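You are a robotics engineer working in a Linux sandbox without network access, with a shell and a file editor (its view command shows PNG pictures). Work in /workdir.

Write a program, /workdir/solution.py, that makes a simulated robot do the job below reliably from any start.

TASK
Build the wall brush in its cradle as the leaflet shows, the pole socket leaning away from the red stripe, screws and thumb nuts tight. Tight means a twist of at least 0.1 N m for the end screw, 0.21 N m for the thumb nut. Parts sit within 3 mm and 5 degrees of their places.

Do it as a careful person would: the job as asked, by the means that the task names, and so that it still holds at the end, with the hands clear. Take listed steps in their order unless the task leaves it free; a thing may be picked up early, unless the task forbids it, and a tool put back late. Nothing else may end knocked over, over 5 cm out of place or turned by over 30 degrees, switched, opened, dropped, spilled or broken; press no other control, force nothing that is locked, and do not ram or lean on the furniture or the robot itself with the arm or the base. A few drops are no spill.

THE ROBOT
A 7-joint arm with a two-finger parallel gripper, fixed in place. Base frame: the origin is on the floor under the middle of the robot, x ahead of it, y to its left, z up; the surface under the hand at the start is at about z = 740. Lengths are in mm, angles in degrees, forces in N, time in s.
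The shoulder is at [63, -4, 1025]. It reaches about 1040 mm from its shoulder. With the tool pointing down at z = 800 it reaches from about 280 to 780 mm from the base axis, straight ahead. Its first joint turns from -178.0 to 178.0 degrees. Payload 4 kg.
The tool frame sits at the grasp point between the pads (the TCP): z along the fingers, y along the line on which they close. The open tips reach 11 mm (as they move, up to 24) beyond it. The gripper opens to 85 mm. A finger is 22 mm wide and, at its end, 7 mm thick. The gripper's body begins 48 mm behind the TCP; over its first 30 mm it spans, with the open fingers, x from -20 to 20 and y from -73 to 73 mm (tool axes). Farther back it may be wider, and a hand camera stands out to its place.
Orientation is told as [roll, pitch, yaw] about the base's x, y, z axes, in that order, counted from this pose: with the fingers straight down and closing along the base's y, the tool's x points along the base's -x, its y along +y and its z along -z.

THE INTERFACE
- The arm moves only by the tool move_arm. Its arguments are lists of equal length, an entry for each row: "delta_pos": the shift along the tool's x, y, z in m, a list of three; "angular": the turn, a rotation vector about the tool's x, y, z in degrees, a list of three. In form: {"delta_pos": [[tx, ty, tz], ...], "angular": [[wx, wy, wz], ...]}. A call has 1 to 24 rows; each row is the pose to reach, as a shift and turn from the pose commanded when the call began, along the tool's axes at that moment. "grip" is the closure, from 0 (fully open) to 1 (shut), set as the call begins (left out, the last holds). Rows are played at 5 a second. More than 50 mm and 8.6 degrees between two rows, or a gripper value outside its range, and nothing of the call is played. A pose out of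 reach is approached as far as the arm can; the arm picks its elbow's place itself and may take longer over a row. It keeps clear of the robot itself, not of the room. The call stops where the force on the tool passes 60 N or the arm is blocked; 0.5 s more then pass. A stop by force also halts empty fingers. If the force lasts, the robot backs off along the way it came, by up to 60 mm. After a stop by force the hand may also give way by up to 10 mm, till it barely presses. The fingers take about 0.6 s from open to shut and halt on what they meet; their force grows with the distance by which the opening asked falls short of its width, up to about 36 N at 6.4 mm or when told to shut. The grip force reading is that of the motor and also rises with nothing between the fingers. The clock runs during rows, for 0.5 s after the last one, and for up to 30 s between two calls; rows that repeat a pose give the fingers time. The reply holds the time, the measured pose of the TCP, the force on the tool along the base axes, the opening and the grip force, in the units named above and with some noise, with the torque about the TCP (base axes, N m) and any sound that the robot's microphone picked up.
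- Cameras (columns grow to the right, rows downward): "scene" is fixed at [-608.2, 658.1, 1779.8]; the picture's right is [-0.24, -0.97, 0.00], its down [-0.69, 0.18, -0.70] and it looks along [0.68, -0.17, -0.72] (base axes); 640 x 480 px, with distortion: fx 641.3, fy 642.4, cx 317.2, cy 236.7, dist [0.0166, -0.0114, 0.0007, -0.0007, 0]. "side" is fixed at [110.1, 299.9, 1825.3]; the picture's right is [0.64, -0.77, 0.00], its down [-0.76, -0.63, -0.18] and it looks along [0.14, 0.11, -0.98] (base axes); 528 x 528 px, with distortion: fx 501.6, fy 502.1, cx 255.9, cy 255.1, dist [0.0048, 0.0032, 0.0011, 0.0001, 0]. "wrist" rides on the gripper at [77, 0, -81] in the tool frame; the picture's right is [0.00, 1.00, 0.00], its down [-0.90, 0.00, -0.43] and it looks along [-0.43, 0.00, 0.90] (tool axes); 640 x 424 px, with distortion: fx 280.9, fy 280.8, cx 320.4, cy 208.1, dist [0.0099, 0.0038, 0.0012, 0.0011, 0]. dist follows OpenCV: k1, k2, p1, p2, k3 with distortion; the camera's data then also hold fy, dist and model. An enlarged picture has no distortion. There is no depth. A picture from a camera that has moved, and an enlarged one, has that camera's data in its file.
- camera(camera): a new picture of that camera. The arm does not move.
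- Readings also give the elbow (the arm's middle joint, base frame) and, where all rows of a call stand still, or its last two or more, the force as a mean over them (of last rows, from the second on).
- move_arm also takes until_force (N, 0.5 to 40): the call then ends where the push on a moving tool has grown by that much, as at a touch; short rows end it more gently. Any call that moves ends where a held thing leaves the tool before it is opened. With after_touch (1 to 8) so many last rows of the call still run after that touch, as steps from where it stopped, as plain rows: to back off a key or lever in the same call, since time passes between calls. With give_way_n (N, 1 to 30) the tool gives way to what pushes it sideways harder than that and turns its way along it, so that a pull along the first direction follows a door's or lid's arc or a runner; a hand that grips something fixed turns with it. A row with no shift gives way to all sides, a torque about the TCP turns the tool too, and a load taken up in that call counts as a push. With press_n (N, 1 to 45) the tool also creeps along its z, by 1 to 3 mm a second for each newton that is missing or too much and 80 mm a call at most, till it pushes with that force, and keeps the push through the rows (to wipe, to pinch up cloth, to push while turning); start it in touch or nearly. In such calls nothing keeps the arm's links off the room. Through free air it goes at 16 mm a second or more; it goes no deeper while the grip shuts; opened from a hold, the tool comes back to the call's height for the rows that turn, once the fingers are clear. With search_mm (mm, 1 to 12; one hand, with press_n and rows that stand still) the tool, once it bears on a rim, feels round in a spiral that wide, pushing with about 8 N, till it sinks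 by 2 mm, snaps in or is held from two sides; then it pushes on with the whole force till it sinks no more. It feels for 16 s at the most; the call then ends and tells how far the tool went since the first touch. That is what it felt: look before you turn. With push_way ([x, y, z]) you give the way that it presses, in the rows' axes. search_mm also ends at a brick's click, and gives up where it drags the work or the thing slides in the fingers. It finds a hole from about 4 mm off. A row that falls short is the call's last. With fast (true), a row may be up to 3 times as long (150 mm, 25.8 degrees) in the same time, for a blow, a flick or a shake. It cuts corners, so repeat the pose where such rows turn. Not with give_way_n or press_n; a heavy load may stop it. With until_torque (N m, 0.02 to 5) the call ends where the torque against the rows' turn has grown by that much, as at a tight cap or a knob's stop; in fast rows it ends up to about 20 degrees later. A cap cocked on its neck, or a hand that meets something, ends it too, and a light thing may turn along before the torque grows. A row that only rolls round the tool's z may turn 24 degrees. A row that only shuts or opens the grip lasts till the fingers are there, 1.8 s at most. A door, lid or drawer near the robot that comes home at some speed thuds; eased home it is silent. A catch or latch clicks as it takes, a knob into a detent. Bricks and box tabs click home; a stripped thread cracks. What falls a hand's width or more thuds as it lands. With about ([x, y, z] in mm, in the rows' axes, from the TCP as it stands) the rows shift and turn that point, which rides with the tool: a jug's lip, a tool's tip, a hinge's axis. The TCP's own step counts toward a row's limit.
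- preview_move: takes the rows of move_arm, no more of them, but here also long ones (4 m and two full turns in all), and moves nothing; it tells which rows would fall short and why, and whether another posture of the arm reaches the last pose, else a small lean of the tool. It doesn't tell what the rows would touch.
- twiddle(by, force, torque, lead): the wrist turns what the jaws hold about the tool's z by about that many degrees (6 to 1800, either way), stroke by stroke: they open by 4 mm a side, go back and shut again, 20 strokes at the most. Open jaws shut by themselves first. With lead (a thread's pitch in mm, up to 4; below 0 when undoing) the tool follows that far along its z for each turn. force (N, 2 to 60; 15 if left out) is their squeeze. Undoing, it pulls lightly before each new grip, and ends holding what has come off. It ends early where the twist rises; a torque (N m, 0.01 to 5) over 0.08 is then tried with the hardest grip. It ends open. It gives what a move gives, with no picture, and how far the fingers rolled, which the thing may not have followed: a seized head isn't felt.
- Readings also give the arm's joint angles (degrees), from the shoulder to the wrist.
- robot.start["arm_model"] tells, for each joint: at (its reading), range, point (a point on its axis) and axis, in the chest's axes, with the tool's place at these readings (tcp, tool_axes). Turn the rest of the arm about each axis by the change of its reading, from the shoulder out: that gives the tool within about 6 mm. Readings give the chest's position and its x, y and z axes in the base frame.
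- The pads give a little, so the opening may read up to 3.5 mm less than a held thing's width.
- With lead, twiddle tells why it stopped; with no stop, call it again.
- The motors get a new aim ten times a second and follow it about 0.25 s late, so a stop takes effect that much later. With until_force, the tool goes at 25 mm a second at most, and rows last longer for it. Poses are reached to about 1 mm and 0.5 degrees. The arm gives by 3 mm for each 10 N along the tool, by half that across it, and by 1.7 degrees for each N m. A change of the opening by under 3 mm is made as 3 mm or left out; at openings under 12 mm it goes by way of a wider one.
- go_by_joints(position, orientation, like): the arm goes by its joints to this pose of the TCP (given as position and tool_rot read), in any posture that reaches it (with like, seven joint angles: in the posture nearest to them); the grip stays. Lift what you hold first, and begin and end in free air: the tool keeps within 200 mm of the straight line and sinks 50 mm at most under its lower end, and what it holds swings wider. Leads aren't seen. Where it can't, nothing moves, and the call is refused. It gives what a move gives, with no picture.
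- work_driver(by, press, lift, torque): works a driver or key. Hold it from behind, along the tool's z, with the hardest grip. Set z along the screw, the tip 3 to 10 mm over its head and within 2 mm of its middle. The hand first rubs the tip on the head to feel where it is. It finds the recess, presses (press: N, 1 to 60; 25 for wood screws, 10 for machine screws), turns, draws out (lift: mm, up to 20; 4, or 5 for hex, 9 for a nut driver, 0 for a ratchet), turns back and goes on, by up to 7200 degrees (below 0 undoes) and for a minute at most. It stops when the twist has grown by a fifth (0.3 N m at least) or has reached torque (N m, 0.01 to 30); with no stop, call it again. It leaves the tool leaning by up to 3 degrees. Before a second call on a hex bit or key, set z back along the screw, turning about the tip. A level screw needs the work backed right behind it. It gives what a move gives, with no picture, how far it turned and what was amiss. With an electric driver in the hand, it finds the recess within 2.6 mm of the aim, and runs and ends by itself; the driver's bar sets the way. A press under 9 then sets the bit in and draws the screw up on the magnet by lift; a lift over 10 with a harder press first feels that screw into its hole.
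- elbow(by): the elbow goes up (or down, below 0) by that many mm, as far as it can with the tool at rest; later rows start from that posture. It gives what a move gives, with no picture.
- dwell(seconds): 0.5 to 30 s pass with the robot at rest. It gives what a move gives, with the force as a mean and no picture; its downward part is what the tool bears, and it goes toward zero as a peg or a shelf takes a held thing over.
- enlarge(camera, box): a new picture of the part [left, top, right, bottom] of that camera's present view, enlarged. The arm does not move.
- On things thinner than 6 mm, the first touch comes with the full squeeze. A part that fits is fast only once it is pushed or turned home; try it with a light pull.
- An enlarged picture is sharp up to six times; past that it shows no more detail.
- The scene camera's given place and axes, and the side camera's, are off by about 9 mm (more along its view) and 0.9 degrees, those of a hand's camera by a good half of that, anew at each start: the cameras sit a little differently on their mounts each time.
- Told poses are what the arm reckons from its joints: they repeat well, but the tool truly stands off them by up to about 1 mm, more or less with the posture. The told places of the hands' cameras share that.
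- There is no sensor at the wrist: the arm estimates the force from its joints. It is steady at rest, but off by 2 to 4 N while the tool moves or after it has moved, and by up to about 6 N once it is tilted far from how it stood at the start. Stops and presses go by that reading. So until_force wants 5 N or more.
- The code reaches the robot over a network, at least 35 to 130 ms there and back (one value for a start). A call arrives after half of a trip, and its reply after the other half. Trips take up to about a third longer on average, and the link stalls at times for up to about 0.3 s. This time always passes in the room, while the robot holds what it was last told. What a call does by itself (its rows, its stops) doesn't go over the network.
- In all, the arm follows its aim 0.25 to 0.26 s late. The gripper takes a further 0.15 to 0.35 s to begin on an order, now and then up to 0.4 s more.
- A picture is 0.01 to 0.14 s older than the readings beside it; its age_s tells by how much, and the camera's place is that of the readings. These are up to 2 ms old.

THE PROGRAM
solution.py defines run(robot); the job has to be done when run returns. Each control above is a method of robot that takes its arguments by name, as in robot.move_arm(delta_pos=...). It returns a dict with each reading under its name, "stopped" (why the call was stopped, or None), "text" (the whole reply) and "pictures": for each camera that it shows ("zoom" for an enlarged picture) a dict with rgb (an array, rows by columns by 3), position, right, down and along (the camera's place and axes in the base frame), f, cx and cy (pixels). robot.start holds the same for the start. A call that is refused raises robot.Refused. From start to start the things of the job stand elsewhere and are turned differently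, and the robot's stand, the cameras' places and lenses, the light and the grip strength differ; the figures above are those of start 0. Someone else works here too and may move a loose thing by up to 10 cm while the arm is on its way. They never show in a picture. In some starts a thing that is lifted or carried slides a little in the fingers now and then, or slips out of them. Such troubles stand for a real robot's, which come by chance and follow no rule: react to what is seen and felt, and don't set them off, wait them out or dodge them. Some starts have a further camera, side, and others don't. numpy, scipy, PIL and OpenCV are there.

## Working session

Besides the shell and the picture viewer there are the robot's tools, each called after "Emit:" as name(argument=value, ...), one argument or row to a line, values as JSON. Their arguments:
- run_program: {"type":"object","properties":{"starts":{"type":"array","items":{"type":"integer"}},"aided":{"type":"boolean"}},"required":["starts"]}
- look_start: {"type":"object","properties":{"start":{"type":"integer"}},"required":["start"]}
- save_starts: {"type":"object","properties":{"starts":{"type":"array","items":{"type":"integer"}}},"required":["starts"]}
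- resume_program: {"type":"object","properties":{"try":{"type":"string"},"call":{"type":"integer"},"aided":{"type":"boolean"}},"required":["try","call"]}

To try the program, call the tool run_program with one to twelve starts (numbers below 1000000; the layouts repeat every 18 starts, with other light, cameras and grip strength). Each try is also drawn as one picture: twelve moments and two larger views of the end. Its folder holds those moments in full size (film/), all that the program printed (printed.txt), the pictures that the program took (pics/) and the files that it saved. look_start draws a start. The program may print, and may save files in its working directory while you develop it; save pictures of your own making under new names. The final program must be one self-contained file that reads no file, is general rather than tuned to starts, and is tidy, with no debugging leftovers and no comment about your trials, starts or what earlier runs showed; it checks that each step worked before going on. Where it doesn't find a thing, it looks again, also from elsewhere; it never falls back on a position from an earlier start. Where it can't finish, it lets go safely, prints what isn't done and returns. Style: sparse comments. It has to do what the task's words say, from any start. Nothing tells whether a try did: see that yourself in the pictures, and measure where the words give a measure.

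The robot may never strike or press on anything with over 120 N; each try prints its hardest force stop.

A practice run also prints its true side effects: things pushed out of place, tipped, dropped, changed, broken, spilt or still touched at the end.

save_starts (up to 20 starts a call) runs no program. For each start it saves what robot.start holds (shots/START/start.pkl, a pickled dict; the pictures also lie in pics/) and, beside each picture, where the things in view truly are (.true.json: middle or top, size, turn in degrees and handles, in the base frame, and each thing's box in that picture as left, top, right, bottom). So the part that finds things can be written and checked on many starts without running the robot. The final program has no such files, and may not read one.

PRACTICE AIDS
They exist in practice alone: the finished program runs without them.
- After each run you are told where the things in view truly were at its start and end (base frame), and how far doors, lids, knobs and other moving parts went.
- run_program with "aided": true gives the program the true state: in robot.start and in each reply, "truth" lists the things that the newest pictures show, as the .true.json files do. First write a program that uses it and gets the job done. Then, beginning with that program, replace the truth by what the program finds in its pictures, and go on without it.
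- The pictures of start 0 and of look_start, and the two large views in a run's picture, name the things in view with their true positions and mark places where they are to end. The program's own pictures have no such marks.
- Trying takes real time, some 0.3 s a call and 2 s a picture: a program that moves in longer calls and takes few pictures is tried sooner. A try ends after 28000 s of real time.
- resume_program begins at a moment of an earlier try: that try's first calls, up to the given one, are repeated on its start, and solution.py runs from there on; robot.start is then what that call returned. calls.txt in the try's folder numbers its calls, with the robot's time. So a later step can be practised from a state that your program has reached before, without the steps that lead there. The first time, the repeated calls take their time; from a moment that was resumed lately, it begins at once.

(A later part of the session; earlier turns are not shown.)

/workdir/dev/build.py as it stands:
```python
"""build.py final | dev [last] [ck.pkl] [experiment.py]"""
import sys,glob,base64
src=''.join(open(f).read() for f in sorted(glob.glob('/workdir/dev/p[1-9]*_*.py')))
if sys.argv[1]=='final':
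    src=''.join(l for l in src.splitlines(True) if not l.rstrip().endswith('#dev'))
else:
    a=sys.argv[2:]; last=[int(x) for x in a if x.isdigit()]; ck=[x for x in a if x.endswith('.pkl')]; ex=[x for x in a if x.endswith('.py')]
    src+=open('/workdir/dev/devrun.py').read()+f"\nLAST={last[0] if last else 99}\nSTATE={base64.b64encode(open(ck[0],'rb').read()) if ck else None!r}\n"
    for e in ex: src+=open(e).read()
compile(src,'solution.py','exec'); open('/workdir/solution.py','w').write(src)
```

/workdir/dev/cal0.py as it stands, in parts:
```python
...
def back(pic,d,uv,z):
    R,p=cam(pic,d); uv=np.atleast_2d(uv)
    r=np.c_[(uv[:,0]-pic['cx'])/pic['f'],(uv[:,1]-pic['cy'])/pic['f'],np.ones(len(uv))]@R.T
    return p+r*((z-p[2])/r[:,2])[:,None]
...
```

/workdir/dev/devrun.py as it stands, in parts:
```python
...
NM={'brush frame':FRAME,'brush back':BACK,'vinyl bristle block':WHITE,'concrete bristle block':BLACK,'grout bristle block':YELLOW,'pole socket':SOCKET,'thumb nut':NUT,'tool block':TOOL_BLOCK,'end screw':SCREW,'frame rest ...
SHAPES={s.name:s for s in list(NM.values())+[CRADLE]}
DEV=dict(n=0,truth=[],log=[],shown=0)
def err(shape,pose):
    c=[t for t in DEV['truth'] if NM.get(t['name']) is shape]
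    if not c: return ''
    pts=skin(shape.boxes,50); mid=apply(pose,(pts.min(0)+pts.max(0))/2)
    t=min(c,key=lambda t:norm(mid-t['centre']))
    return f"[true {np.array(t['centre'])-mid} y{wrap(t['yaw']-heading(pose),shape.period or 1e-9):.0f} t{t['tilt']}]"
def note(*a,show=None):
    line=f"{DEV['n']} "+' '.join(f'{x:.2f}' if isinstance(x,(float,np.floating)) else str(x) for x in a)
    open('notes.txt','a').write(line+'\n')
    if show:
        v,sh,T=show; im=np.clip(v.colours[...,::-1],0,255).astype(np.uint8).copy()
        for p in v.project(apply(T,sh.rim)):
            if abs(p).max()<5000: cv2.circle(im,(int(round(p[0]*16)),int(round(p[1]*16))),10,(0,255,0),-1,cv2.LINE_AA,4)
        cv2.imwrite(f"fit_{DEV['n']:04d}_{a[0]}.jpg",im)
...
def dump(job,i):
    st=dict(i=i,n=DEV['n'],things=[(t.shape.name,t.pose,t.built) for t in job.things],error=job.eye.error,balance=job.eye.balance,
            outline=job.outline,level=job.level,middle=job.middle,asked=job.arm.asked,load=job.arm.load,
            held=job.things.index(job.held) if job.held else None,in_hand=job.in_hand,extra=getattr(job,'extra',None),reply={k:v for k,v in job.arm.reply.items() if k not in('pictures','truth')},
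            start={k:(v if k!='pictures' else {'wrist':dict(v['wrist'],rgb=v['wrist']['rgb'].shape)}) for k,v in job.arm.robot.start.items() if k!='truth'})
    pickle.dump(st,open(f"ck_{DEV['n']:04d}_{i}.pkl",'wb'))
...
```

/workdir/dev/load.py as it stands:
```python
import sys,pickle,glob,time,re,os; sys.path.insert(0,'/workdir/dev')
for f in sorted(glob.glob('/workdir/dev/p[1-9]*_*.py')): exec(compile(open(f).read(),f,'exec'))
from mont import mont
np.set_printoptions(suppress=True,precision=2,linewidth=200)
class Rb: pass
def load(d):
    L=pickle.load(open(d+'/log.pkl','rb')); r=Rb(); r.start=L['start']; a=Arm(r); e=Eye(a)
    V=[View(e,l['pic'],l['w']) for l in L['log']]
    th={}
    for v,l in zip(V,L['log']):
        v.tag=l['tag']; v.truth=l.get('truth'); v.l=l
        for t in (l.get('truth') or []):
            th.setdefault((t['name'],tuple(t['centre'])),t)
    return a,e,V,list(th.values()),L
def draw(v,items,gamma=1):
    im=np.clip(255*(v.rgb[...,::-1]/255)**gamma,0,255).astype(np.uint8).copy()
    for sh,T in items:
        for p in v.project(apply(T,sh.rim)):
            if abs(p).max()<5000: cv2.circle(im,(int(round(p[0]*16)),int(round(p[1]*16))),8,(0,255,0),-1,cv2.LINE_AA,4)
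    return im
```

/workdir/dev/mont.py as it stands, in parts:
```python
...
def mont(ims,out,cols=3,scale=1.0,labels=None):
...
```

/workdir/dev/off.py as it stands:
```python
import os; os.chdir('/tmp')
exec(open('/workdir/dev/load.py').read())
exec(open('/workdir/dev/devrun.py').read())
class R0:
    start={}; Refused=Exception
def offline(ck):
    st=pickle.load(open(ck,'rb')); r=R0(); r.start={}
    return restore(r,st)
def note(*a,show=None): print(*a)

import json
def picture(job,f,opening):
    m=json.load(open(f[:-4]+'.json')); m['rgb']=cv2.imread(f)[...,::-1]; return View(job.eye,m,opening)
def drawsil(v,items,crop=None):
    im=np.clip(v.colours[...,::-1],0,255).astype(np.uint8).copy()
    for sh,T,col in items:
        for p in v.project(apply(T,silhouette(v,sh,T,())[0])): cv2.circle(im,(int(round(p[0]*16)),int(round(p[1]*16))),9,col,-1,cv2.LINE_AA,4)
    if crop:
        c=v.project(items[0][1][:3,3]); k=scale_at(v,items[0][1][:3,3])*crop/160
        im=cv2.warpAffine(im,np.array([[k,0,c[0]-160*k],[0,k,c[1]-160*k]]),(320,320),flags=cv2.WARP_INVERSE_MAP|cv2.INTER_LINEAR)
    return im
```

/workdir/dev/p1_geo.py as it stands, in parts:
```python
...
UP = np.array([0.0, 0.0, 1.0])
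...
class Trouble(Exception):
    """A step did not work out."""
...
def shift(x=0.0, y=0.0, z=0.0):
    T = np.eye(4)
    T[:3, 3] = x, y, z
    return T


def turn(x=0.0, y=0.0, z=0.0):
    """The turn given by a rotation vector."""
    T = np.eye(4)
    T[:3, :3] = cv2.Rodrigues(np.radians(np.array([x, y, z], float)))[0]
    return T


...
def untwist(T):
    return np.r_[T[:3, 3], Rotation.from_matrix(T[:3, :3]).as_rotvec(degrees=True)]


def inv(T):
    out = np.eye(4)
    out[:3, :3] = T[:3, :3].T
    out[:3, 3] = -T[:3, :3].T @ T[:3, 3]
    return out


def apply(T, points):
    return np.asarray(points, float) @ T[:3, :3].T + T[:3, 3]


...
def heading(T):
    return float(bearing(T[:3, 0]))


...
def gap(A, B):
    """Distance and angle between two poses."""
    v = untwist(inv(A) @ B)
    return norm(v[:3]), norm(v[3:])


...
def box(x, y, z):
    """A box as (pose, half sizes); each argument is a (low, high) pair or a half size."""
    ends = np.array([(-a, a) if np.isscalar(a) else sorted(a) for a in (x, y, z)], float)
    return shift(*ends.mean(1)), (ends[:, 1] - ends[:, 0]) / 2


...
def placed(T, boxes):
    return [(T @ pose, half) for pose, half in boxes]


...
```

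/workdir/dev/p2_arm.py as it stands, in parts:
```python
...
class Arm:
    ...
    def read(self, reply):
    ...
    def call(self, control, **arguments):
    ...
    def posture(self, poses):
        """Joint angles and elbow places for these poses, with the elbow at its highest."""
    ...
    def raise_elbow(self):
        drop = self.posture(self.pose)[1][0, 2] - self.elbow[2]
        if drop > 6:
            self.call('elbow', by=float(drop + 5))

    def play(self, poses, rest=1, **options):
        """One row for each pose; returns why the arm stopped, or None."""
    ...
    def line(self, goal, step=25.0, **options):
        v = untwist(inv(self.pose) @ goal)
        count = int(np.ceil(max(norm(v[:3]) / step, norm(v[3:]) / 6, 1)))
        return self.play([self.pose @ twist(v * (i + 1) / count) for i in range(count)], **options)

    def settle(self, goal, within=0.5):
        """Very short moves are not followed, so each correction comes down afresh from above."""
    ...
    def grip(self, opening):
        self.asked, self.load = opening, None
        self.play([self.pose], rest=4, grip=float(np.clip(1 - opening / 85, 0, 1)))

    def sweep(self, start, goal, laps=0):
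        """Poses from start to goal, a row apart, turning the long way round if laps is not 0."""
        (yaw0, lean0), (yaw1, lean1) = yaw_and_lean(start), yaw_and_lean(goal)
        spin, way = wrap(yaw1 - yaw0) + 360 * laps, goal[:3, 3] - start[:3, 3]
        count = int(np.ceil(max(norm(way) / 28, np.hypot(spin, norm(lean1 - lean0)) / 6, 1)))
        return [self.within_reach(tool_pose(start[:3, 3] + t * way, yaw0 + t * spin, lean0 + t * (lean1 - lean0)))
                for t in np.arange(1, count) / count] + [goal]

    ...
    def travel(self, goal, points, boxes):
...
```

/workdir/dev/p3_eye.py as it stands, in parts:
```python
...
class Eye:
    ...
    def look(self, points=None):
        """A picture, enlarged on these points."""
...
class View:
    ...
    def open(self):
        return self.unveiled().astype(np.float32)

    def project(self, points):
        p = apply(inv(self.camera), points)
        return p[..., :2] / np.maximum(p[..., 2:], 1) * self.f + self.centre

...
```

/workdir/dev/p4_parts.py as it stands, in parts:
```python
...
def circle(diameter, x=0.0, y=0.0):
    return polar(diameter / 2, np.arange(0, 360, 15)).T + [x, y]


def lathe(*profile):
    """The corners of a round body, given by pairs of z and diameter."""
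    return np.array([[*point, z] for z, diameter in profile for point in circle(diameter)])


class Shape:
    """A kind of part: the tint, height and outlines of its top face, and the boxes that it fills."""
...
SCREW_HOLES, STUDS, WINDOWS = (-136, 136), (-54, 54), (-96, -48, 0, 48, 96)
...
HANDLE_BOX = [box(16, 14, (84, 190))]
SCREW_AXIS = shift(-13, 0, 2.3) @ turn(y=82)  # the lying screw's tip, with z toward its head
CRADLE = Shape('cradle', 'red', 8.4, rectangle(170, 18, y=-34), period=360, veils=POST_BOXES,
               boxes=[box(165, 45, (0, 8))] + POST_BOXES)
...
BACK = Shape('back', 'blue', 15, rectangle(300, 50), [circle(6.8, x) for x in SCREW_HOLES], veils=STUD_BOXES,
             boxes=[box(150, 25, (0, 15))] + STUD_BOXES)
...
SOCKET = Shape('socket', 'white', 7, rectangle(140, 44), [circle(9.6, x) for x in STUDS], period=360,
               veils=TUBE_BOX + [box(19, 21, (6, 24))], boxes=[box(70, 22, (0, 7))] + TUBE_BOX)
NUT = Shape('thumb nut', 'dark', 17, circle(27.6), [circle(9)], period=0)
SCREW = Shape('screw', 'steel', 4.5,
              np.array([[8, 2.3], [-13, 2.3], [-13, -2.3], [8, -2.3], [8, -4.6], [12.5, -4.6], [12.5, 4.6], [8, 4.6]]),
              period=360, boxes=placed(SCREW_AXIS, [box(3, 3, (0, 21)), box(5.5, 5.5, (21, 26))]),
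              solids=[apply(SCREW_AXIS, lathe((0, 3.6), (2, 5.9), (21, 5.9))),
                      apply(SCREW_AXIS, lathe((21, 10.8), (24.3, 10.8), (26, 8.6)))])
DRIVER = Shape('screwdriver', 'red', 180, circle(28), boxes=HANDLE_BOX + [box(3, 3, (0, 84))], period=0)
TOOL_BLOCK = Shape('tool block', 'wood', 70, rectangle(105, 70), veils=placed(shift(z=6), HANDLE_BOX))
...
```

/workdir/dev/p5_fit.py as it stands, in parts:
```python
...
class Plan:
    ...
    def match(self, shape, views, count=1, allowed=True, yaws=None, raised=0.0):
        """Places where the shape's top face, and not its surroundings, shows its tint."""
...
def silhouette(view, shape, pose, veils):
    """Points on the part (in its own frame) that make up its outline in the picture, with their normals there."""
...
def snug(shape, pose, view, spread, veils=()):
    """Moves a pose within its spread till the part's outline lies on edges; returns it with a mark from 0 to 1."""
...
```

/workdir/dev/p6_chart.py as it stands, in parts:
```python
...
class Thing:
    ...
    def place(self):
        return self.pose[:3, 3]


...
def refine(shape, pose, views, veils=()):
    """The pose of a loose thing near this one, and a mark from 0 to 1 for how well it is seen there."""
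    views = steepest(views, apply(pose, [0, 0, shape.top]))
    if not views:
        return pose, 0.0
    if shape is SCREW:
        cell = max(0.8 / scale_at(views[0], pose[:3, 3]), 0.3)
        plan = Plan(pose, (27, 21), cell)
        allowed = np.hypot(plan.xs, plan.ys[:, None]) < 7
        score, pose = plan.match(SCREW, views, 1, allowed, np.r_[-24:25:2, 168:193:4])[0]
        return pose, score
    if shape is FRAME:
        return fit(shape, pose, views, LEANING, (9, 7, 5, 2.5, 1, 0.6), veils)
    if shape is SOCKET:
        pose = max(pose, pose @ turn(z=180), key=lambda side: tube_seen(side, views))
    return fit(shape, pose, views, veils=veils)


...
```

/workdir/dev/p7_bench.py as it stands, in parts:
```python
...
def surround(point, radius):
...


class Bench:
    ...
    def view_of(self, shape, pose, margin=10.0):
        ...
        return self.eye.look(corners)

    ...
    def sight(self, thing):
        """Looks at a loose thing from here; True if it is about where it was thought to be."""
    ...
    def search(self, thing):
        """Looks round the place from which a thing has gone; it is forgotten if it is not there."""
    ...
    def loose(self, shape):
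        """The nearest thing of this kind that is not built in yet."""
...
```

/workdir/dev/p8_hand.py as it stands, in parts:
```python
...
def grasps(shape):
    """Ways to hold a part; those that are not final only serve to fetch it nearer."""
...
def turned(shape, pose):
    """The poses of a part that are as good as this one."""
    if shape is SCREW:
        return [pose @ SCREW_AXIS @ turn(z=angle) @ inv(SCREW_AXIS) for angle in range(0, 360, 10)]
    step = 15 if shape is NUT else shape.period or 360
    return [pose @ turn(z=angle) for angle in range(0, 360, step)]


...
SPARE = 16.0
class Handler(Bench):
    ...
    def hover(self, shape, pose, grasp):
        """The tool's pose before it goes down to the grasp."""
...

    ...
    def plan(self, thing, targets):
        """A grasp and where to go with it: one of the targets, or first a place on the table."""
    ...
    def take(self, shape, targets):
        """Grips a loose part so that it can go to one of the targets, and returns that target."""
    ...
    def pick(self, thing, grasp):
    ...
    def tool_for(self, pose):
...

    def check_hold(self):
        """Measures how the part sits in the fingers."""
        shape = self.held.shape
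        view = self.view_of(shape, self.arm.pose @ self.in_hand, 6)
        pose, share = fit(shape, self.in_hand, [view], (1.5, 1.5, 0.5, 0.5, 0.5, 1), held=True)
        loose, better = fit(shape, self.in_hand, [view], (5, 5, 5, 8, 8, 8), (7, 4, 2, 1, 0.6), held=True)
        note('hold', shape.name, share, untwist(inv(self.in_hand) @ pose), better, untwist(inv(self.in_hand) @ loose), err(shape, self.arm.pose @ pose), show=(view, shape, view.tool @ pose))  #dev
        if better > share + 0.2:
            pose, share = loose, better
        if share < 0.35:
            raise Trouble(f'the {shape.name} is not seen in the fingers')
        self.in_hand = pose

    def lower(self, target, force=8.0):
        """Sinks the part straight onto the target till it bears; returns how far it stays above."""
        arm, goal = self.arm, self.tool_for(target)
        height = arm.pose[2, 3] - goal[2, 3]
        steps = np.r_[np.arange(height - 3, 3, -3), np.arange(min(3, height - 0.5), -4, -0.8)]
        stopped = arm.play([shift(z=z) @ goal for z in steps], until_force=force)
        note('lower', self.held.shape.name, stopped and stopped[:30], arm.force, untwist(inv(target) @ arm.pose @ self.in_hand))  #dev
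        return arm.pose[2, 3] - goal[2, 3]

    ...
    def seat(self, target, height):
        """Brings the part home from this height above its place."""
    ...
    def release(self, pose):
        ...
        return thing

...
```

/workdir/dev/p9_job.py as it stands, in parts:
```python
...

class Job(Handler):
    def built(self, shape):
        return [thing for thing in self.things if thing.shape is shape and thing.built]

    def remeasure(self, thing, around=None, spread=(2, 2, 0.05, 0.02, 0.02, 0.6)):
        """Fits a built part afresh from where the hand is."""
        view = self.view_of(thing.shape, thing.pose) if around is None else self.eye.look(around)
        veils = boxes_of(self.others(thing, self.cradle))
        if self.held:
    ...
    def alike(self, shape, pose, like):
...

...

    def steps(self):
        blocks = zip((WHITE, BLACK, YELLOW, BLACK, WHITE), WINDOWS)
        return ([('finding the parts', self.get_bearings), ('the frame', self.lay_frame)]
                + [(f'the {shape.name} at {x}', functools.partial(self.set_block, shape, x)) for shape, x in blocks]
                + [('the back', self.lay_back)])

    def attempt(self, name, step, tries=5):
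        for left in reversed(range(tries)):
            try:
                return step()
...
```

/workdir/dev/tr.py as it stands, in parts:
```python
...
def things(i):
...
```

View /tmp/m.png

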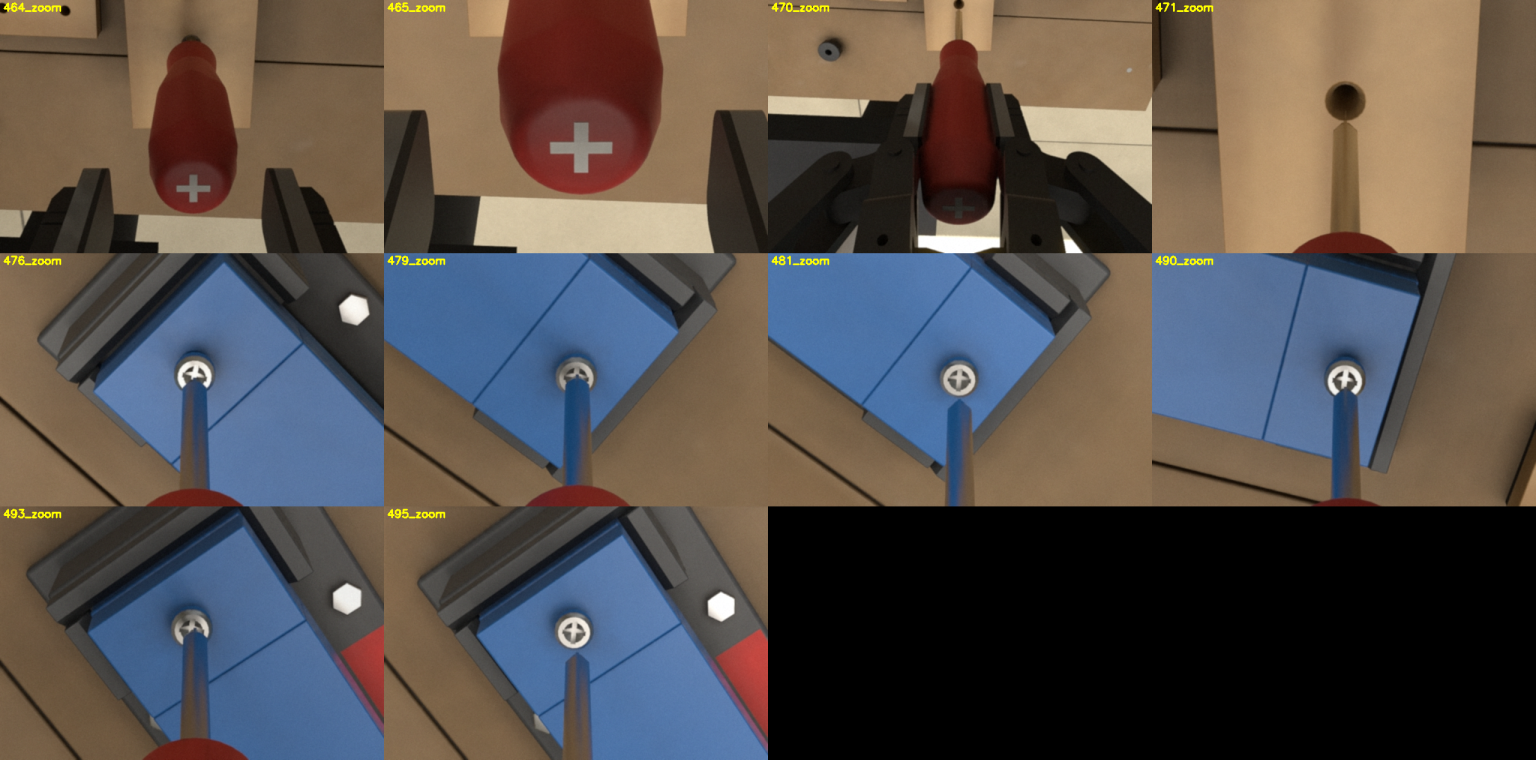

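```bash
cd /workdir && ls runs/014_start17/*.pkl; grep -n -E "^(425|427|438|440) " runs/014_start17/moves.txt | cut -c1-250; cat > dev/e3.py <<'EOF'

def experiment(job):
    arm=job.arm; eye=job.eye; back=job.built(BACK)[0]
    h=back.pose@shift(-136,0,24)
    if gap(h,arm.pose@job.in_hand)[0]>50: h=back.pose@shift(136,0,24)
    for k in range(6):
        if k==0: arm.line(shift(z=6)@arm.pose); arm.line(arm.pose@turn(z=arm.joints[6]-90)); 
        if k==0:
            now=arm.pose@job.in_hand; arm.settle(job.tool_for(shift(*h[:3,3]+UP*6)@turn(z=heading(now))))
        note('before',untwist(inv(h)@arm.pose@job.in_hand),arm.joints)
        r=arm.call('work_driver',by=3600,press=10,lift=4,torque=0.25)
        note('tip',untwist(inv(h)@arm.pose@job.in_hand),arm.joints,arm.force,arm.opening,r['stopped'])
        eye.look(surround(h[:3,3],20)); note('after',err(DRIVER,arm.pose@job.in_hand),err(SCREW,h@shift(z=-30)@inv(SCREW_AXIS)))
        if r['stopped']: break
    dump(job,99)
EOF
python3 dev/build.py dev runs/014_start17/ck_0425_91.pkl dev/e3.py 2>&1 | tail -1
```

```text
runs/014_start17/ck_0421_90.pkl
runs/014_start17/ck_0426_91.pkl
runs/014_start17/ck_0439_91.pkl
runs/014_start17/ck_0443_99.pkl
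11:425 move_arm 3 [-0.3 -0.   4.5] [ 0.  -0.2  0.1] -> [463.8, 335.1, 981.3] [0.0, 0.2, -134.8] F[0.5, 2.1, 1.3] M[-0.2, 0.07, 0.01] w26.7 q[29.9, 33.3, -17.0, 74.3, 9.7, 73.6, -1.8] 
12:427 work_driver 0 [0] [0] -> [463.5, 334.7, 976.1] [0.1, 0.0, 38.8] F[0.5, 1.5, -0.5] M[-0.14, 0.01, -0.06] w26.7 q[48.3, 32.4, 15.3, 75.8, -8.6, 72.8, -174.0] 
21:438 move_arm 3 [ 0.9  0.6 -0. ] [ 0.1 -0.3 -0.2] -> [464.1, 62.9, 981.9] [0.0, -0.3, -164.8] F[2.6, -0.1, -1.4] M[0.21, 0.27, -0.05] w26.7 q[33.9, 18.9, 33.8, 98.8, -11.4, 66.0, 18.4] 
22:440 work_driver 0 [0] [0] -> [463.9, 63.7, 976.9] [0.2, 0.3, 55.4] F[0.7, 0.7, -0.3] M[0.02, 0.1, -0.04] w26.7 q[-9.4, 19.9, -24.6, 97.7, 9.0, 64.8, -142.4] 
FileNotFoundError: [Errno 2] No such file or directory: 'runs/014_start17/ck_0425_91.pkl'
```

```bash
cd /workdir && python3 dev/build.py dev runs/014_start17/ck_0426_91.pkl dev/e3.py
```

```text
(no output)
```

Emit:
resume_program(
  try="014_start17",
  call=426,
  aided=true,
)

```text
start 17: the program ran to its end; ended at 845 s after 9 calls; force stops 0; side effects: wb tools pz is still touched; picture: runs/015_start17/film.png
truly, at the start (base frame, mm): brush frame middle [319.0, 313.0, 758.0], turned 83.0 degrees; vinyl bristle block middle [389.0, 504.0, 764.0], turned 14.0 degrees; concrete bristle block middle [292.0, 554.0, 764.0], turned 68.0 degrees; grout bristle block middle [585.0, 607.0, 764.0], turned -78.0 degrees; concrete bristle block middle [463.0, 668.0, 764.0], turned -104.0 degrees; vinyl bristle block middle [500.0, 481.0, 764.0], turned -46.0 degrees; brush back middle [590.0, 382.0, 758.0], turned -95.0 degrees; pole socket middle [594.0, -43.0, 788.0], turned 123.0 degrees; end screw middle [299.0, -82.0, 744.0], turned 160.0 degrees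; thumb nut middle [606.0, -177.0, 749.0], turned 130.0 degrees; end screw middle [378.0, -237.0, 744.0], turned -130.0 degrees; thumb nut middle [339.0, 16.0, 749.0], turned -8.0 degrees; frame rest middle [330.0, 231.0, 746.0], turned -90.0 degrees
truly, at the end (base frame, mm): brush frame middle [464.0, 199.0, 786.0], turned -90.0 degrees; brush back middle [464.0, 200.0, 810.0], turned 90.0 degrees; pole socket middle [594.0, -43.0, 788.0], turned 123.0 degrees; end screw middle [464.0, 335.0, 798.0], turned 89.0 degrees; thumb nut middle [606.0, -177.0, 749.0], turned 130.0 degrees; end screw middle [464.0, 63.0, 803.0], turned 97.0 degrees; thumb nut middle [339.0, 16.0, 749.0], turned -8.0 degrees; cross screwdriver middle [464.0, 336.0, 903.0], turned -94.0 degrees; frame rest middle [330.0, 231.0, 746.0], turned -90.0 degrees; leaflet middle [792.0, 242.0, 873.0], turned -90.0 degrees; screw block middle [430.0, -50.0, 749.0], turned -90.0 degrees
```

```bash
cd /workdir; cut -c1-900 runs/015_start17/notes.txt | sed 's/| chest position.*1.0\]\]//'
```

```text
429 before [   0.1   -0.7    6.1   -0.1   -0.2 -133.3] [ 18.9  37.4 -38.4  73.5  22.7  76.7  80.1]
430 work_driver {'by': 3600, 'press': 10, 'lift': 4, 'torque': 0.25} clock: 778.6 | position: [462.7, 334.9, 975.6] | tool_rot: [-0.1, -0.1, 39.8] | contact_force: [1.2, 0.6, -0.2] | moment: [-0.11, 0.33, -0.04] | gripper_width: 26.7 | gripper_force: 31.6 | joint angles: [47.7, 32.2, 13.8, 76.1, -7.5, 72.4, -174.0] | elbow: [216.1, 162.8, 1380.1]  | turned: 796.0
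430 tip [  0.5  -0.7   0.    0.1   0.  -50.3] [  47.7   32.2   13.8   76.1   -7.5   72.4 -174. ] [ 1.2  0.6 -0.2] 26.70 None
431 after [true [1.3 0.3 0. ] y0 t1] [true [ 0.5 -1.4  1.7] y125 t0]
431 before [  0.5  -0.7   0.    0.1   0.  -50.3] [  47.7   32.2   13.8   76.1   -7.5   72.4 -174. ]
432 work_driver {'by': 3600, 'press': 10, 'lift': 4, 'torque': 0.25} clock: 829.0 | position: [463.3, 335.0, 972.7] | tool_rot: [0.0, 0.2, 33.9] | contact_force: [2.4, -0.1, 0.9] | moment: [0.03, 0.26, -0.01] | gripper_width: 26.7 | gripper_force: 32.1 | joint angles: [54.4, 33.6, 25.9, 76.2, -14.6, 73.6, -174.2] | elbow: [202.0, 188.0, 1374.1]  | turned: 825.0
432 tip [  0.7  -0.9  -2.9  -0.1  -0.2 -56.2] [  54.4   33.6   25.9   76.2  -14.6   73.6 -174.2] [ 2.4 -0.1  0.9] 26.70 None
433 after [true [ 1.1  0.3 -0.1] y-0 t1] [true [ 0.5 -1.4 -0.3] y29 t0]
433 before [  0.7  -0.9  -2.9  -0.1  -0.2 -56.2] [  54.4   33.6   25.9   76.2  -14.6   73.6 -174.2]
434 work_driver {'by': 3600, 'press': 10, 'lift': 4, 'torque': 0.25} clock: 844.4 | position: [463.8, 334.2, 967.8] | tool_rot: [0.0, -0.6, 85.6] | contact_force: [0.5, 0.6, -0.1] | moment: [-0.08, 0.13, -0.26] | gripper_width: 26.7 | gripper_force: 32.1 | joint angles: [34.9, 32.7, -7.4, 76.6, 3.9, 70.5, -136.8] | elbow: [249.0, 125.1, 1378.9]  | turned: 240.0 | stopped: the twist has grown
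434 tip [-0.4  0.4 -7.8  0.   0.6 -4.5] [  34.9   32.7   -7.4   76.6    3.9   70.5 -136.8] [ 0.5  0.6 -0.1] 26.70 the twist has grown
435 after [true [ 0.2  1.4 -0.2] y0 t0] [true [ 0.5 -1.4 -1.3] y179 t0]
```

```bash
cd /workdir
cat > /tmp/t4.py <<'EOF'
exec(open('/workdir/dev/off.py').read())
job=offline('/workdir/runs/014_start17/ck_0426_91.pkl')
ims=[];lab=[]
for L,d0 in((4,1),(6,1),(8,1)):
  DRIVER.solids=[lathe((0,d0),(L,6),(50,6))]
  for n in (471,476,481,490,495):
    v=picture(job,f'/workdir/runs/014_start17/pics/{n}_zoom.png',27)
    P,m=snug(DRIVER,v.tool@job.in_hand,v,(2.5,2.5,0.3,0.7,0.7,0))
    print(L,n,m,untwist(inv(v.tool@job.in_hand)@P))
    ims.append(drawsil(v,[(DRIVER,P,(0,255,0))],14)); lab.append(f'{m:.2f}')
mont(ims,'/tmp/m.png',5,1,lab)
EOF
python3 /tmp/t4.py
```

```text
4 471 0.6039862352285101 [-0.5 -0.3  0.1 -0.2  0.1  0. ]
4 476 0.6715190079209779 [-0.9 -0.1  0.  -0.2  0.1  0. ]
4 481 0.5498597923151404 [-0.6  0.2 -0.  -0.1  0.4  0. ]
4 490 0.6928144252643909 [-0.9  0.1  0.2 -0.  -0.  -0. ]
4 495 0.624072403987198 [-0.7  0.2 -0.  -0.2 -0.1  0. ]
6 471 0.6015351778795772 [ 0.2 -0.3  0.1 -0.2 -0.1  0. ]
6 476 0.6604212954263783 [-0.4 -0.1 -0.  -0.2 -0.2 -0. ]
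6 481 0.5483078529791671 [ 0.1  0.2 -0.1 -0.1  0.1  0. ]
6 490 0.6827957664515598 [-0.3  0.1 -0.1 -0.1  0.2 -0. ]
6 495 0.6309718001214061 [-0.1  0.3  0.  -0.1 -0.   0. ]
8 471 0.5923445229893873 [ 0.8 -0.3  0.  -0.2 -0.1  0. ]
8 476 0.6563802892380804 [ 0.4 -0.1  0.  -0.2 -0.1 -0. ]
8 481 0.5581211985080347 [ 0.7  0.2  0.   0.  -0.2 -0. ]
8 490 0.6803635580864819 [ 0.4  0.1 -0.1 -0.1 -0.3 -0. ]
8 495 0.6259411117046938 [ 0.5  0.2  0.  -0.2 -0.6  0. ]
```

View /tmp/m.png

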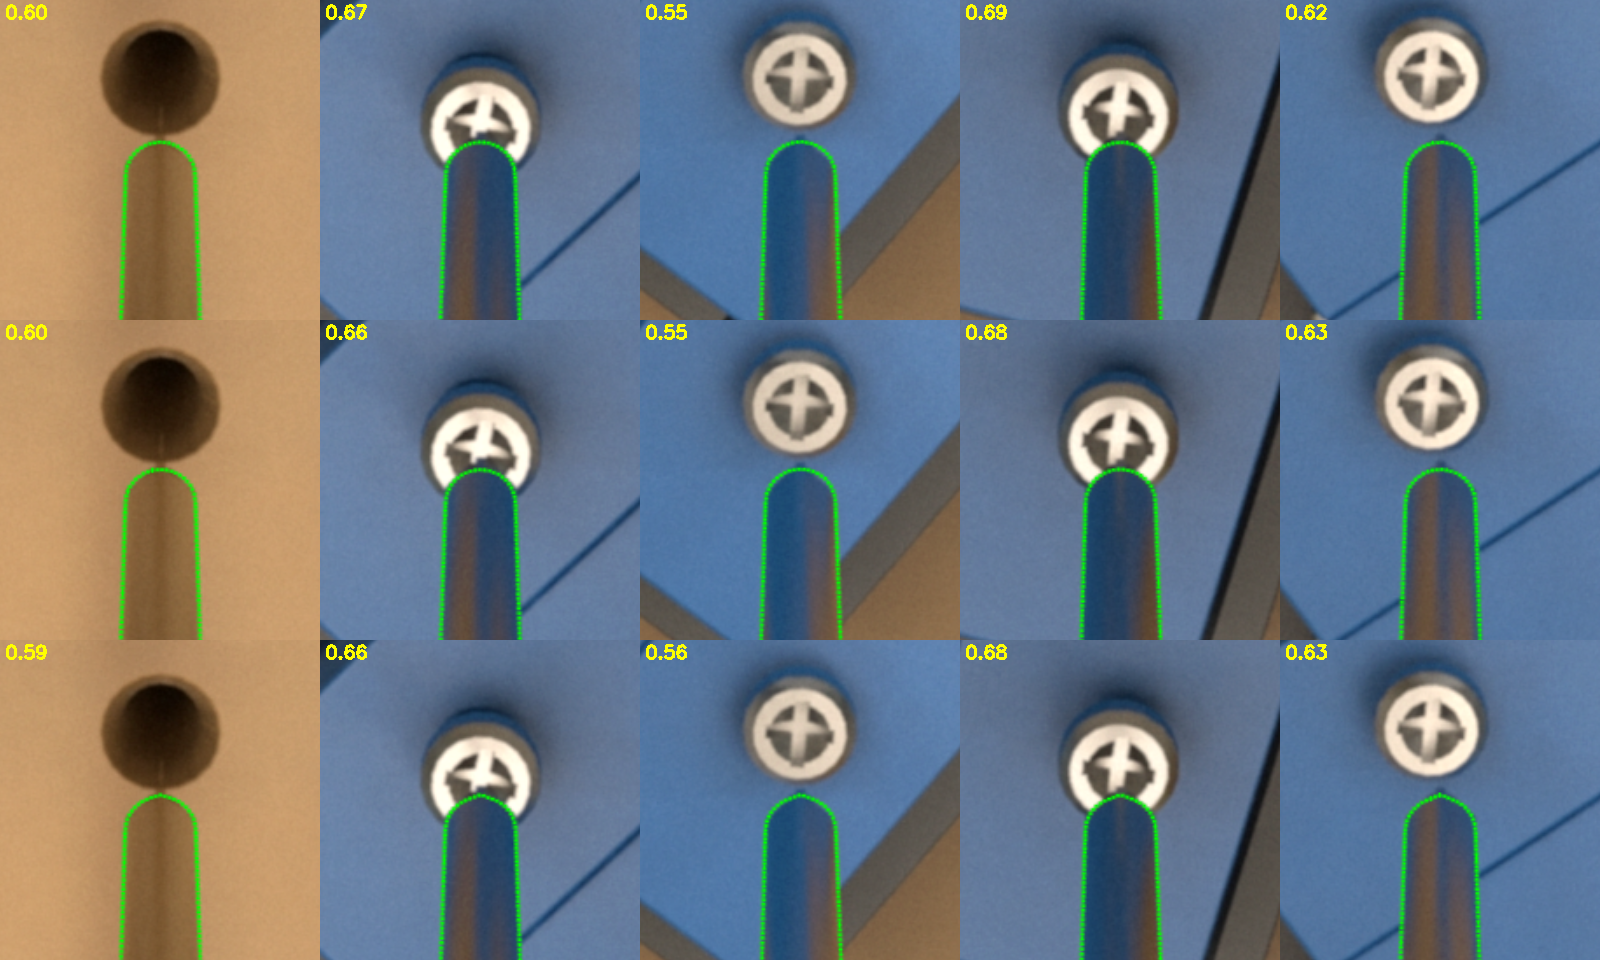

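```bash
cd /workdir && ls runs/015_start17/pics | tail -6; cat > /tmp/t4.py <<'EOF'
exec(open('/workdir/dev/off.py').read())
job=offline('/workdir/runs/014_start17/ck_0426_91.pkl'); back=job.built(BACK)[0]
ims=[];lab=[]
DRIVER.solids=[lathe((0,1),(10,6),(50,6))]
fs=[(f'/workdir/runs/014_start17/pics/{n}_zoom.png',z) for n,z in((476,9),(479,7),(481,7),(490,9),(493,8),(495,8))]+list(zip(sorted(glob.glob('/workdir/runs/015_start17/pics/*.png'))[-3:],(7,5,4)))
for f,z in fs:
    v=picture(job,f,27)
    P,m=snug(DRIVER,v.tool@job.in_hand,v,(2.5,2.5,0.3,0.7,0.7,0))
    h=min([back.pose@shift(x,0,15+z-26)@inv(SCREW_AXIS) for x in SCREW_HOLES],key=lambda h:gap(h,P)[0])
    veils=back.boxes+placed(P,DRIVER.boxes)
    A=h@SCREW_AXIS; SS=Shape('s','steel',1,SCREW.outline,solids=[apply(inv(SCREW_AXIS),s) for s in SCREW.solids[1:]])
    S,m2=snug(SS,A,v,(2,2,0.01,0,0,0),veils)
    print(f[-14:],m,untwist(inv(v.tool@job.in_hand)@P),m2,untwist(inv(A)@S)[:3],'tip-head in tool',(P[:3,3]-apply(S,[0,0,26]))@v.tool[:3,:3])
    ims.append(drawsil(v,[(DRIVER,P,(0,255,0)),(SS,S,(0,0,255))],14)); lab.append(f'{m:.2f} {m2:.2f}')
mont(ims,'/tmp/m.png',5,1,lab)
EOF
python3 /tmp/t4.py
```

```text
484_zoom.json
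484_zoom.png
487_zoom.json
487_zoom.png
489_zoom.json
489_zoom.png
s/476_zoom.png 0.6475915968825725 [ 0.8 -0.1  0.  -0.2  0.  -0. ] 0.7536841617773493 [ 1.2 -0.9 -0. ] tip-head in tool [ 1.4 -0.  -5.4]
s/479_zoom.png 0.6275816651857127 [ 0.8  0.2 -0.1 -0.  -0.1 -0. ] 0.8025620024939497 [-0.4  0.9 -0. ] tip-head in tool [ 2.   0.3 -2.3]
s/481_zoom.png 0.5756758873225578 [ 1.1  0.2  0.  -0.1  0.3  0. ] 0.7999830205350345 [-0.6  0.9 -0. ] tip-head in tool [  1.9   0.1 -21.7]
s/490_zoom.png 0.6692349476729894 [ 0.8  0.1  0.  -0.  -0.1  0. ] 0.7611964190716438 [ 0.6 -0.8  0. ] tip-head in tool [-0.1  0.2 -6. ]
s/493_zoom.png 0.6131404815861305 [ 0.7  0.1 -0.  -0.2 -0.4 -0. ] 0.7559630765802736 [-0.7 -0.2 -0. ] tip-head in tool [ 1.5  0.9 -2. ]
s/495_zoom.png 0.6285458284667409 [ 1.1  0.2 -0.1 -0.2 -0.1 -0. ] 0.7700499895402773 [-0.5  0.   0. ] tip-head in tool [  1.7   0.9 -21.8]
s/484_zoom.png 0.6345010125107341 [ 1.3  0.1  0.1 -0.1  0.3 -0. ] 0.7767562515681357 [-0.8  0.9  0. ] tip-head in tool [ 2.7  0.3 -1.9]
s/487_zoom.png 0.6448002630788832 [ 1.2  0.2  0.1 -0.  -0.2  0. ] 0.7753266957928514 [0.1 0.3 0. ] tip-head in tool [ 2.4  0.5 -1.5]
s/489_zoom.png 0.6782669767621348 [ 1.2  0.2  0.1  0.1 -0.2  0. ] 0.7377515288173034 [-0.3 -0.1  0. ] tip-head in tool [ 0.6 -0.   2.7]
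```

View /tmp/m.png

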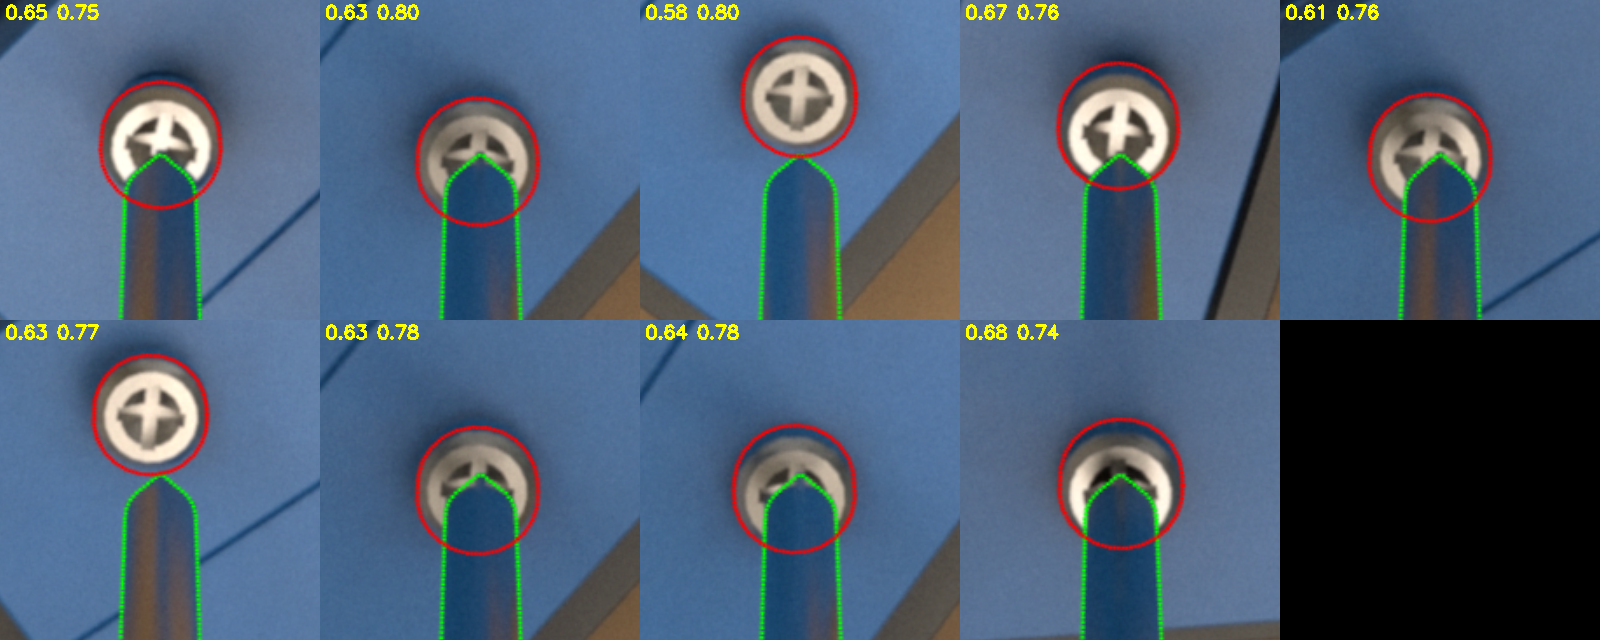

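```bash
cd /workdir && python3 - <<'EOF'
def sub(f,a,b,n=1):
    s=open(f).read(); assert s.count(a)>=1,(f,a); open(f,'w').write(s.replace(a,b) if n==0 else s.replace(a,b,n))
P='dev/p4_parts.py'
sub(P,"""DRIVER = Shape('screwdriver', 'red', 180, circle(28), boxes=HANDLE_BOX + [box(3, 3, (0, 84))], period=0)""",
"""HEAD = Shape('screw head', 'steel', 0, circle(11), period=0, boxes=[box(5.5, 5.5, (-9, 0))],
             solids=[lathe((-5, 10.8), (-1.7, 10.8), (0, 8.6))])
DRIVER = Shape('screwdriver', 'red', 180, circle(28), period=0, boxes=HANDLE_BOX + [box(3, 3, (0, 84))],
               solids=[lathe((0, 1), (8.5, 6), (60, 6))])""")
P='dev/p6_chart.py'
sub(P,"""        score, pose = plan.match(SCREW, views, 1, allowed, np.r_[-24:25:2, 168:193:4])[0]
        return pose, score
""","""        score, pose = plan.match(SCREW, views, 1, allowed, np.r_[-24:25:4, 156:205:4])[0]
        if cell < 0.4:
            pose, mark = max((snug(SCREW, pose @ turn(z=angle), views[0], (5, 3, 0, 0, 0, 14)) for angle in (0, 180)),
                             key=lambda found: found[1])
            return pose, min(2 * score, 1.6 * mark)
        return pose, score
""")
P='dev/p8_hand.py'
sub(P,"step = 15 if shape is NUT else shape.period or 360","step = shape.period or 15")
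sub(P,"""        view = self.view_of(shape, self.arm.pose @ self.in_hand, 6)
""","""        if shape.solids:
            return self.check_outline()
        view = self.view_of(shape, self.arm.pose @ self.in_hand, 6)
""")
sub(P,"""    def lower(self""","""    def check_outline(self):
        shape, pose = self.held.shape, self.arm.pose @ self.in_hand
        view = self.eye.look(surround(pose[:3, 3], 25))
        spread = (1.5, 1.2, 0.5, 0, 1.5, 5) if shape is SCREW else (3, 3, 0.3, 0.7, 0.7, 0)
        pose, mark = snug(shape, view.tool @ self.in_hand, view, spread)
        note('outline', shape.name, mark, untwist(inv(view.tool @ self.in_hand) @ pose), err(shape, pose), show=(view, shape, pose))  #dev
        if mark < 0.3:
            raise Trouble(f'the {shape.name} is not seen in the fingers')
        self.in_hand = inv(view.tool) @ pose

    def lower(self""")
P='dev/devrun.py'
sub(P,"for p in v.project(apply(T,sh.rim)):","for p in v.project(apply(T,silhouette(v,sh,T,())[0] if sh.solids else sh.rim)):")
sub(P,"list(NM.values())+[CRADLE]}","list(NM.values())+[CRADLE,HEAD]}")
P='dev/p9_job.py'
sub(P,"""    def steps(self):""","""    def find_head(self, head):
        \"\"\"Measures where a screw's head stands; False if there is none.\"\"\"
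        view = self.eye.look(surround(head.place, 20))
        veils = placed(self.arm.pose @ self.in_hand, self.held.shape.boxes) if self.held else ()
        pose, mark = snug(HEAD, head.pose, view, (2, 2, 0.3, 0, 0, 0), veils)
        note('head', mark, untwist(inv(head.pose) @ pose), show=(view, HEAD, pose))  #dev
        if mark > 0.5:
            head.pose = pose
        return mark > 0.5

    def stand_screw(self, x):
        back = self.built(BACK)[0]

        def sunk(depth):
            return back.pose @ shift(x, 0, BACK.top - depth) @ inv(SCREW_AXIS)

        target = self.take(SCREW, turned(SCREW, sunk(4)))
        self.travel(self.tool_for(shift(z=36) @ target))
        self.check_hold()
        self.remeasure(back, surround(apply(back.pose, [x, 0, BACK.top]), 45))
        self.seat(self.alike(SCREW, sunk(8), target), 13)
        self.things.remove(self.release(sunk(17)))
        head = Thing(HEAD, back.pose @ shift(x, 0, BACK.top + 9), built=True)
        if not self.find_head(head):
            raise Trouble('the screw does not stand in its hole')
        self.things.append(head)

    def square_to(self, pose, roll=0.0):
        \"\"\"The pose turned about its z till, with the held part there, the last joint stands near roll.\"\"\"
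        poses = [pose @ turn(z=angle) for angle in range(0, 360, 10)]
        joints = self.arm.posture([self.tool_for(option) for option in poses])[0]
        return poses[np.abs(joints[:, 6] - roll).argmin()]

    def take_driver(self):
        arm = self.arm
        for _ in range(5):
            block, driver = self.loose(TOOL_BLOCK), self.loose(DRIVER)
            driver.pose = planned = block.pose @ shift(z=6)
            pickings = self.pickings(driver, planned, grasps(DRIVER))
            if not pickings:
                break
            grasp = min(pickings, key=lambda item: item[0] + abs(arm.posture(planned @ item[1].pose)[0][0, 6]) / 20)[1]
            arm.grip(grasp.width + SPARE)
            self.travel(self.hover(DRIVER, planned, grasp))
            if not self.sight(block):
                self.search(block)
            elif max(gap(planned, block.pose @ shift(z=6))) < 6:
                driver.pose = block.pose @ shift(z=6)
                return self.pick(driver, grasp)
        raise Trouble('the screwdriver could not be taken')

    def drive_screw(self, index):
        arm, head = self.arm, self.built(HEAD)[index]
        if not self.held:
            self.take_driver()
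        for _ in range(3):
            self.travel(self.tool_for(self.square_to(shift(z=30) @ head.pose)))
            self.check_hold()
            if not self.find_head(head):
                raise Trouble('the screw head is not seen')
            arm.settle(self.tool_for(self.square_to(shift(z=6) @ head.pose)), 0.7)
            for _ in range(6):
                stopped = arm.call('work_driver', by=3600, press=10, lift=4, torque=SCREW_TWIST)['stopped']
                if stopped:
                    break
            tip = apply(inv(self.built(BACK)[0].pose), (arm.pose @ self.in_hand)[:3, 3])[2] - BACK.top
            note('driven', stopped, tip, arm.reply['moment'])  #dev
            arm.line(shift(z=30) @ arm.pose, step=6)
            arm.unwind()
            head.pose[2, 3] = self.built(BACK)[0].place[2] + BACK.top + np.clip(tip + 2.8, 4, 9)
            if stopped and 'twist' in stopped and tip < 3:
                return
        raise Trouble('the screw did not come tight')

    def stow_driver(self):
        arm, block = self.arm, self.loose(TOOL_BLOCK)
        hole = block.pose @ shift(z=6)
        target = min(turned(TOOL_BLOCK, hole), key=lambda pose: abs(arm.posture(self.tool_for(pose))[0][0, 6]))
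        self.travel(self.tool_for(shift(z=84) @ target))
        self.check_hold()
        if not self.sight(block):
            self.search(block)
            raise Trouble('the tool block has moved')
        target = self.alike(TOOL_BLOCK, block.pose @ shift(z=6), target)
        self.seat(target, 70)
        self.release(target)

    def set_socket(self):
        back = self.built(BACK)[0]
        self.take(SOCKET, [back.pose @ shift(z=BACK.top)])
        self.travel(self.tool_for(back.pose @ shift(z=BACK.top + 42)))
        self.check_hold()
        self.remeasure(back)
        self.seat(back.pose @ shift(z=BACK.top), 25)
        socket = self.release(back.pose @ shift(z=BACK.top))
        socket.built = True
        self.remeasure(socket)

    def steps(self):""")
sub(P,"""                + [('the back', self.lay_back)])""","""                + [('the back', self.lay_back)]
                + [(f'the screw at {x}', functools.partial(self.stand_screw, x)) for x in SCREW_HOLES]
                + [(f'tightening the screw at {x}', functools.partial(self.drive_screw, i))
                   for i, x in enumerate(SCREW_HOLES)]
                + [('putting the screwdriver back', self.stow_driver), ('the socket', self.set_socket)])""")
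sub(P,"class Job(Handler):","SCREW_TWIST, NUT_TWIST = 0.25, 0.4\n\n\nclass Job(Handler):")
P='dev/p2_arm.py'
sub(P,"""    def sweep(self""","""    def unwind(self):
        \"\"\"Rolls the hand about its own axis till the last joint is well inside its range.\"\"\"
        start, roll = self.pose, self.joints[6] - np.clip(self.joints[6], -60, 60)
        self.play([start @ turn(z=angle) for angle in np.linspace(0, roll, int(abs(roll) / 8) + 2)[1:]])
        self.raise_elbow()

    def sweep(self""")
EOF
python3 dev/build.py dev runs/010_start17/ck_0283_8.pkl
```

```text
(no output)
```

Emit:
resume_program(
  try="010_start17",
  call=283,
  aided=true,
)

```text
start 17: the program ran to its end; ended at 1020 s after 150 calls; force stops 0; side effects: none; picture: runs/016_start17/film.png
truly, at the start (base frame, mm): brush frame middle [319.0, 313.0, 758.0], turned 83.0 degrees; vinyl bristle block middle [389.0, 504.0, 764.0], turned 14.0 degrees; concrete bristle block middle [292.0, 554.0, 764.0], turned 68.0 degrees; grout bristle block middle [585.0, 607.0, 764.0], turned -78.0 degrees; concrete bristle block middle [463.0, 668.0, 764.0], turned -104.0 degrees; vinyl bristle block middle [500.0, 481.0, 764.0], turned -46.0 degrees; brush back middle [590.0, 382.0, 758.0], turned -95.0 degrees; pole socket middle [594.0, -43.0, 788.0], turned 123.0 degrees; end screw middle [299.0, -82.0, 744.0], turned 160.0 degrees; thumb nut middle [606.0, -177.0, 749.0], turned 130.0 degrees; end screw middle [378.0, -237.0, 744.0], turned -130.0 degrees; thumb nut middle [339.0, 16.0, 749.0], turned -8.0 degrees; frame rest middle [330.0, 231.0, 746.0], turned -90.0 degrees
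truly, at the end (base frame, mm): brush frame middle [465.0, 199.0, 786.0], turned -90.0 degrees; brush back middle [465.0, 200.0, 810.0], turned 89.0 degrees; pole socket middle [479.0, 199.0, 855.0], turned -90.0 degrees; end screw middle [464.0, 63.0, 798.0], turned -28.0 degrees; thumb nut middle [606.0, -177.0, 749.0], turned 130.0 degrees; end screw middle [465.0, 335.0, 798.0], turned 86.0 degrees; thumb nut middle [339.0, 16.0, 749.0], turned -8.0 degrees; frame rest middle [330.0, 231.0, 746.0], turned -90.0 degrees; leaflet middle [792.0, 242.0, 873.0], turned -90.0 degrees; screw block middle [430.0, -50.0, 749.0], turned -90.0 degrees; cross screwdriver middle [425.0, -152.0, 841.0], turned 3.0 degrees; tool block middle [426.0, -151.0, 775.0], turned 3.0 degrees
```

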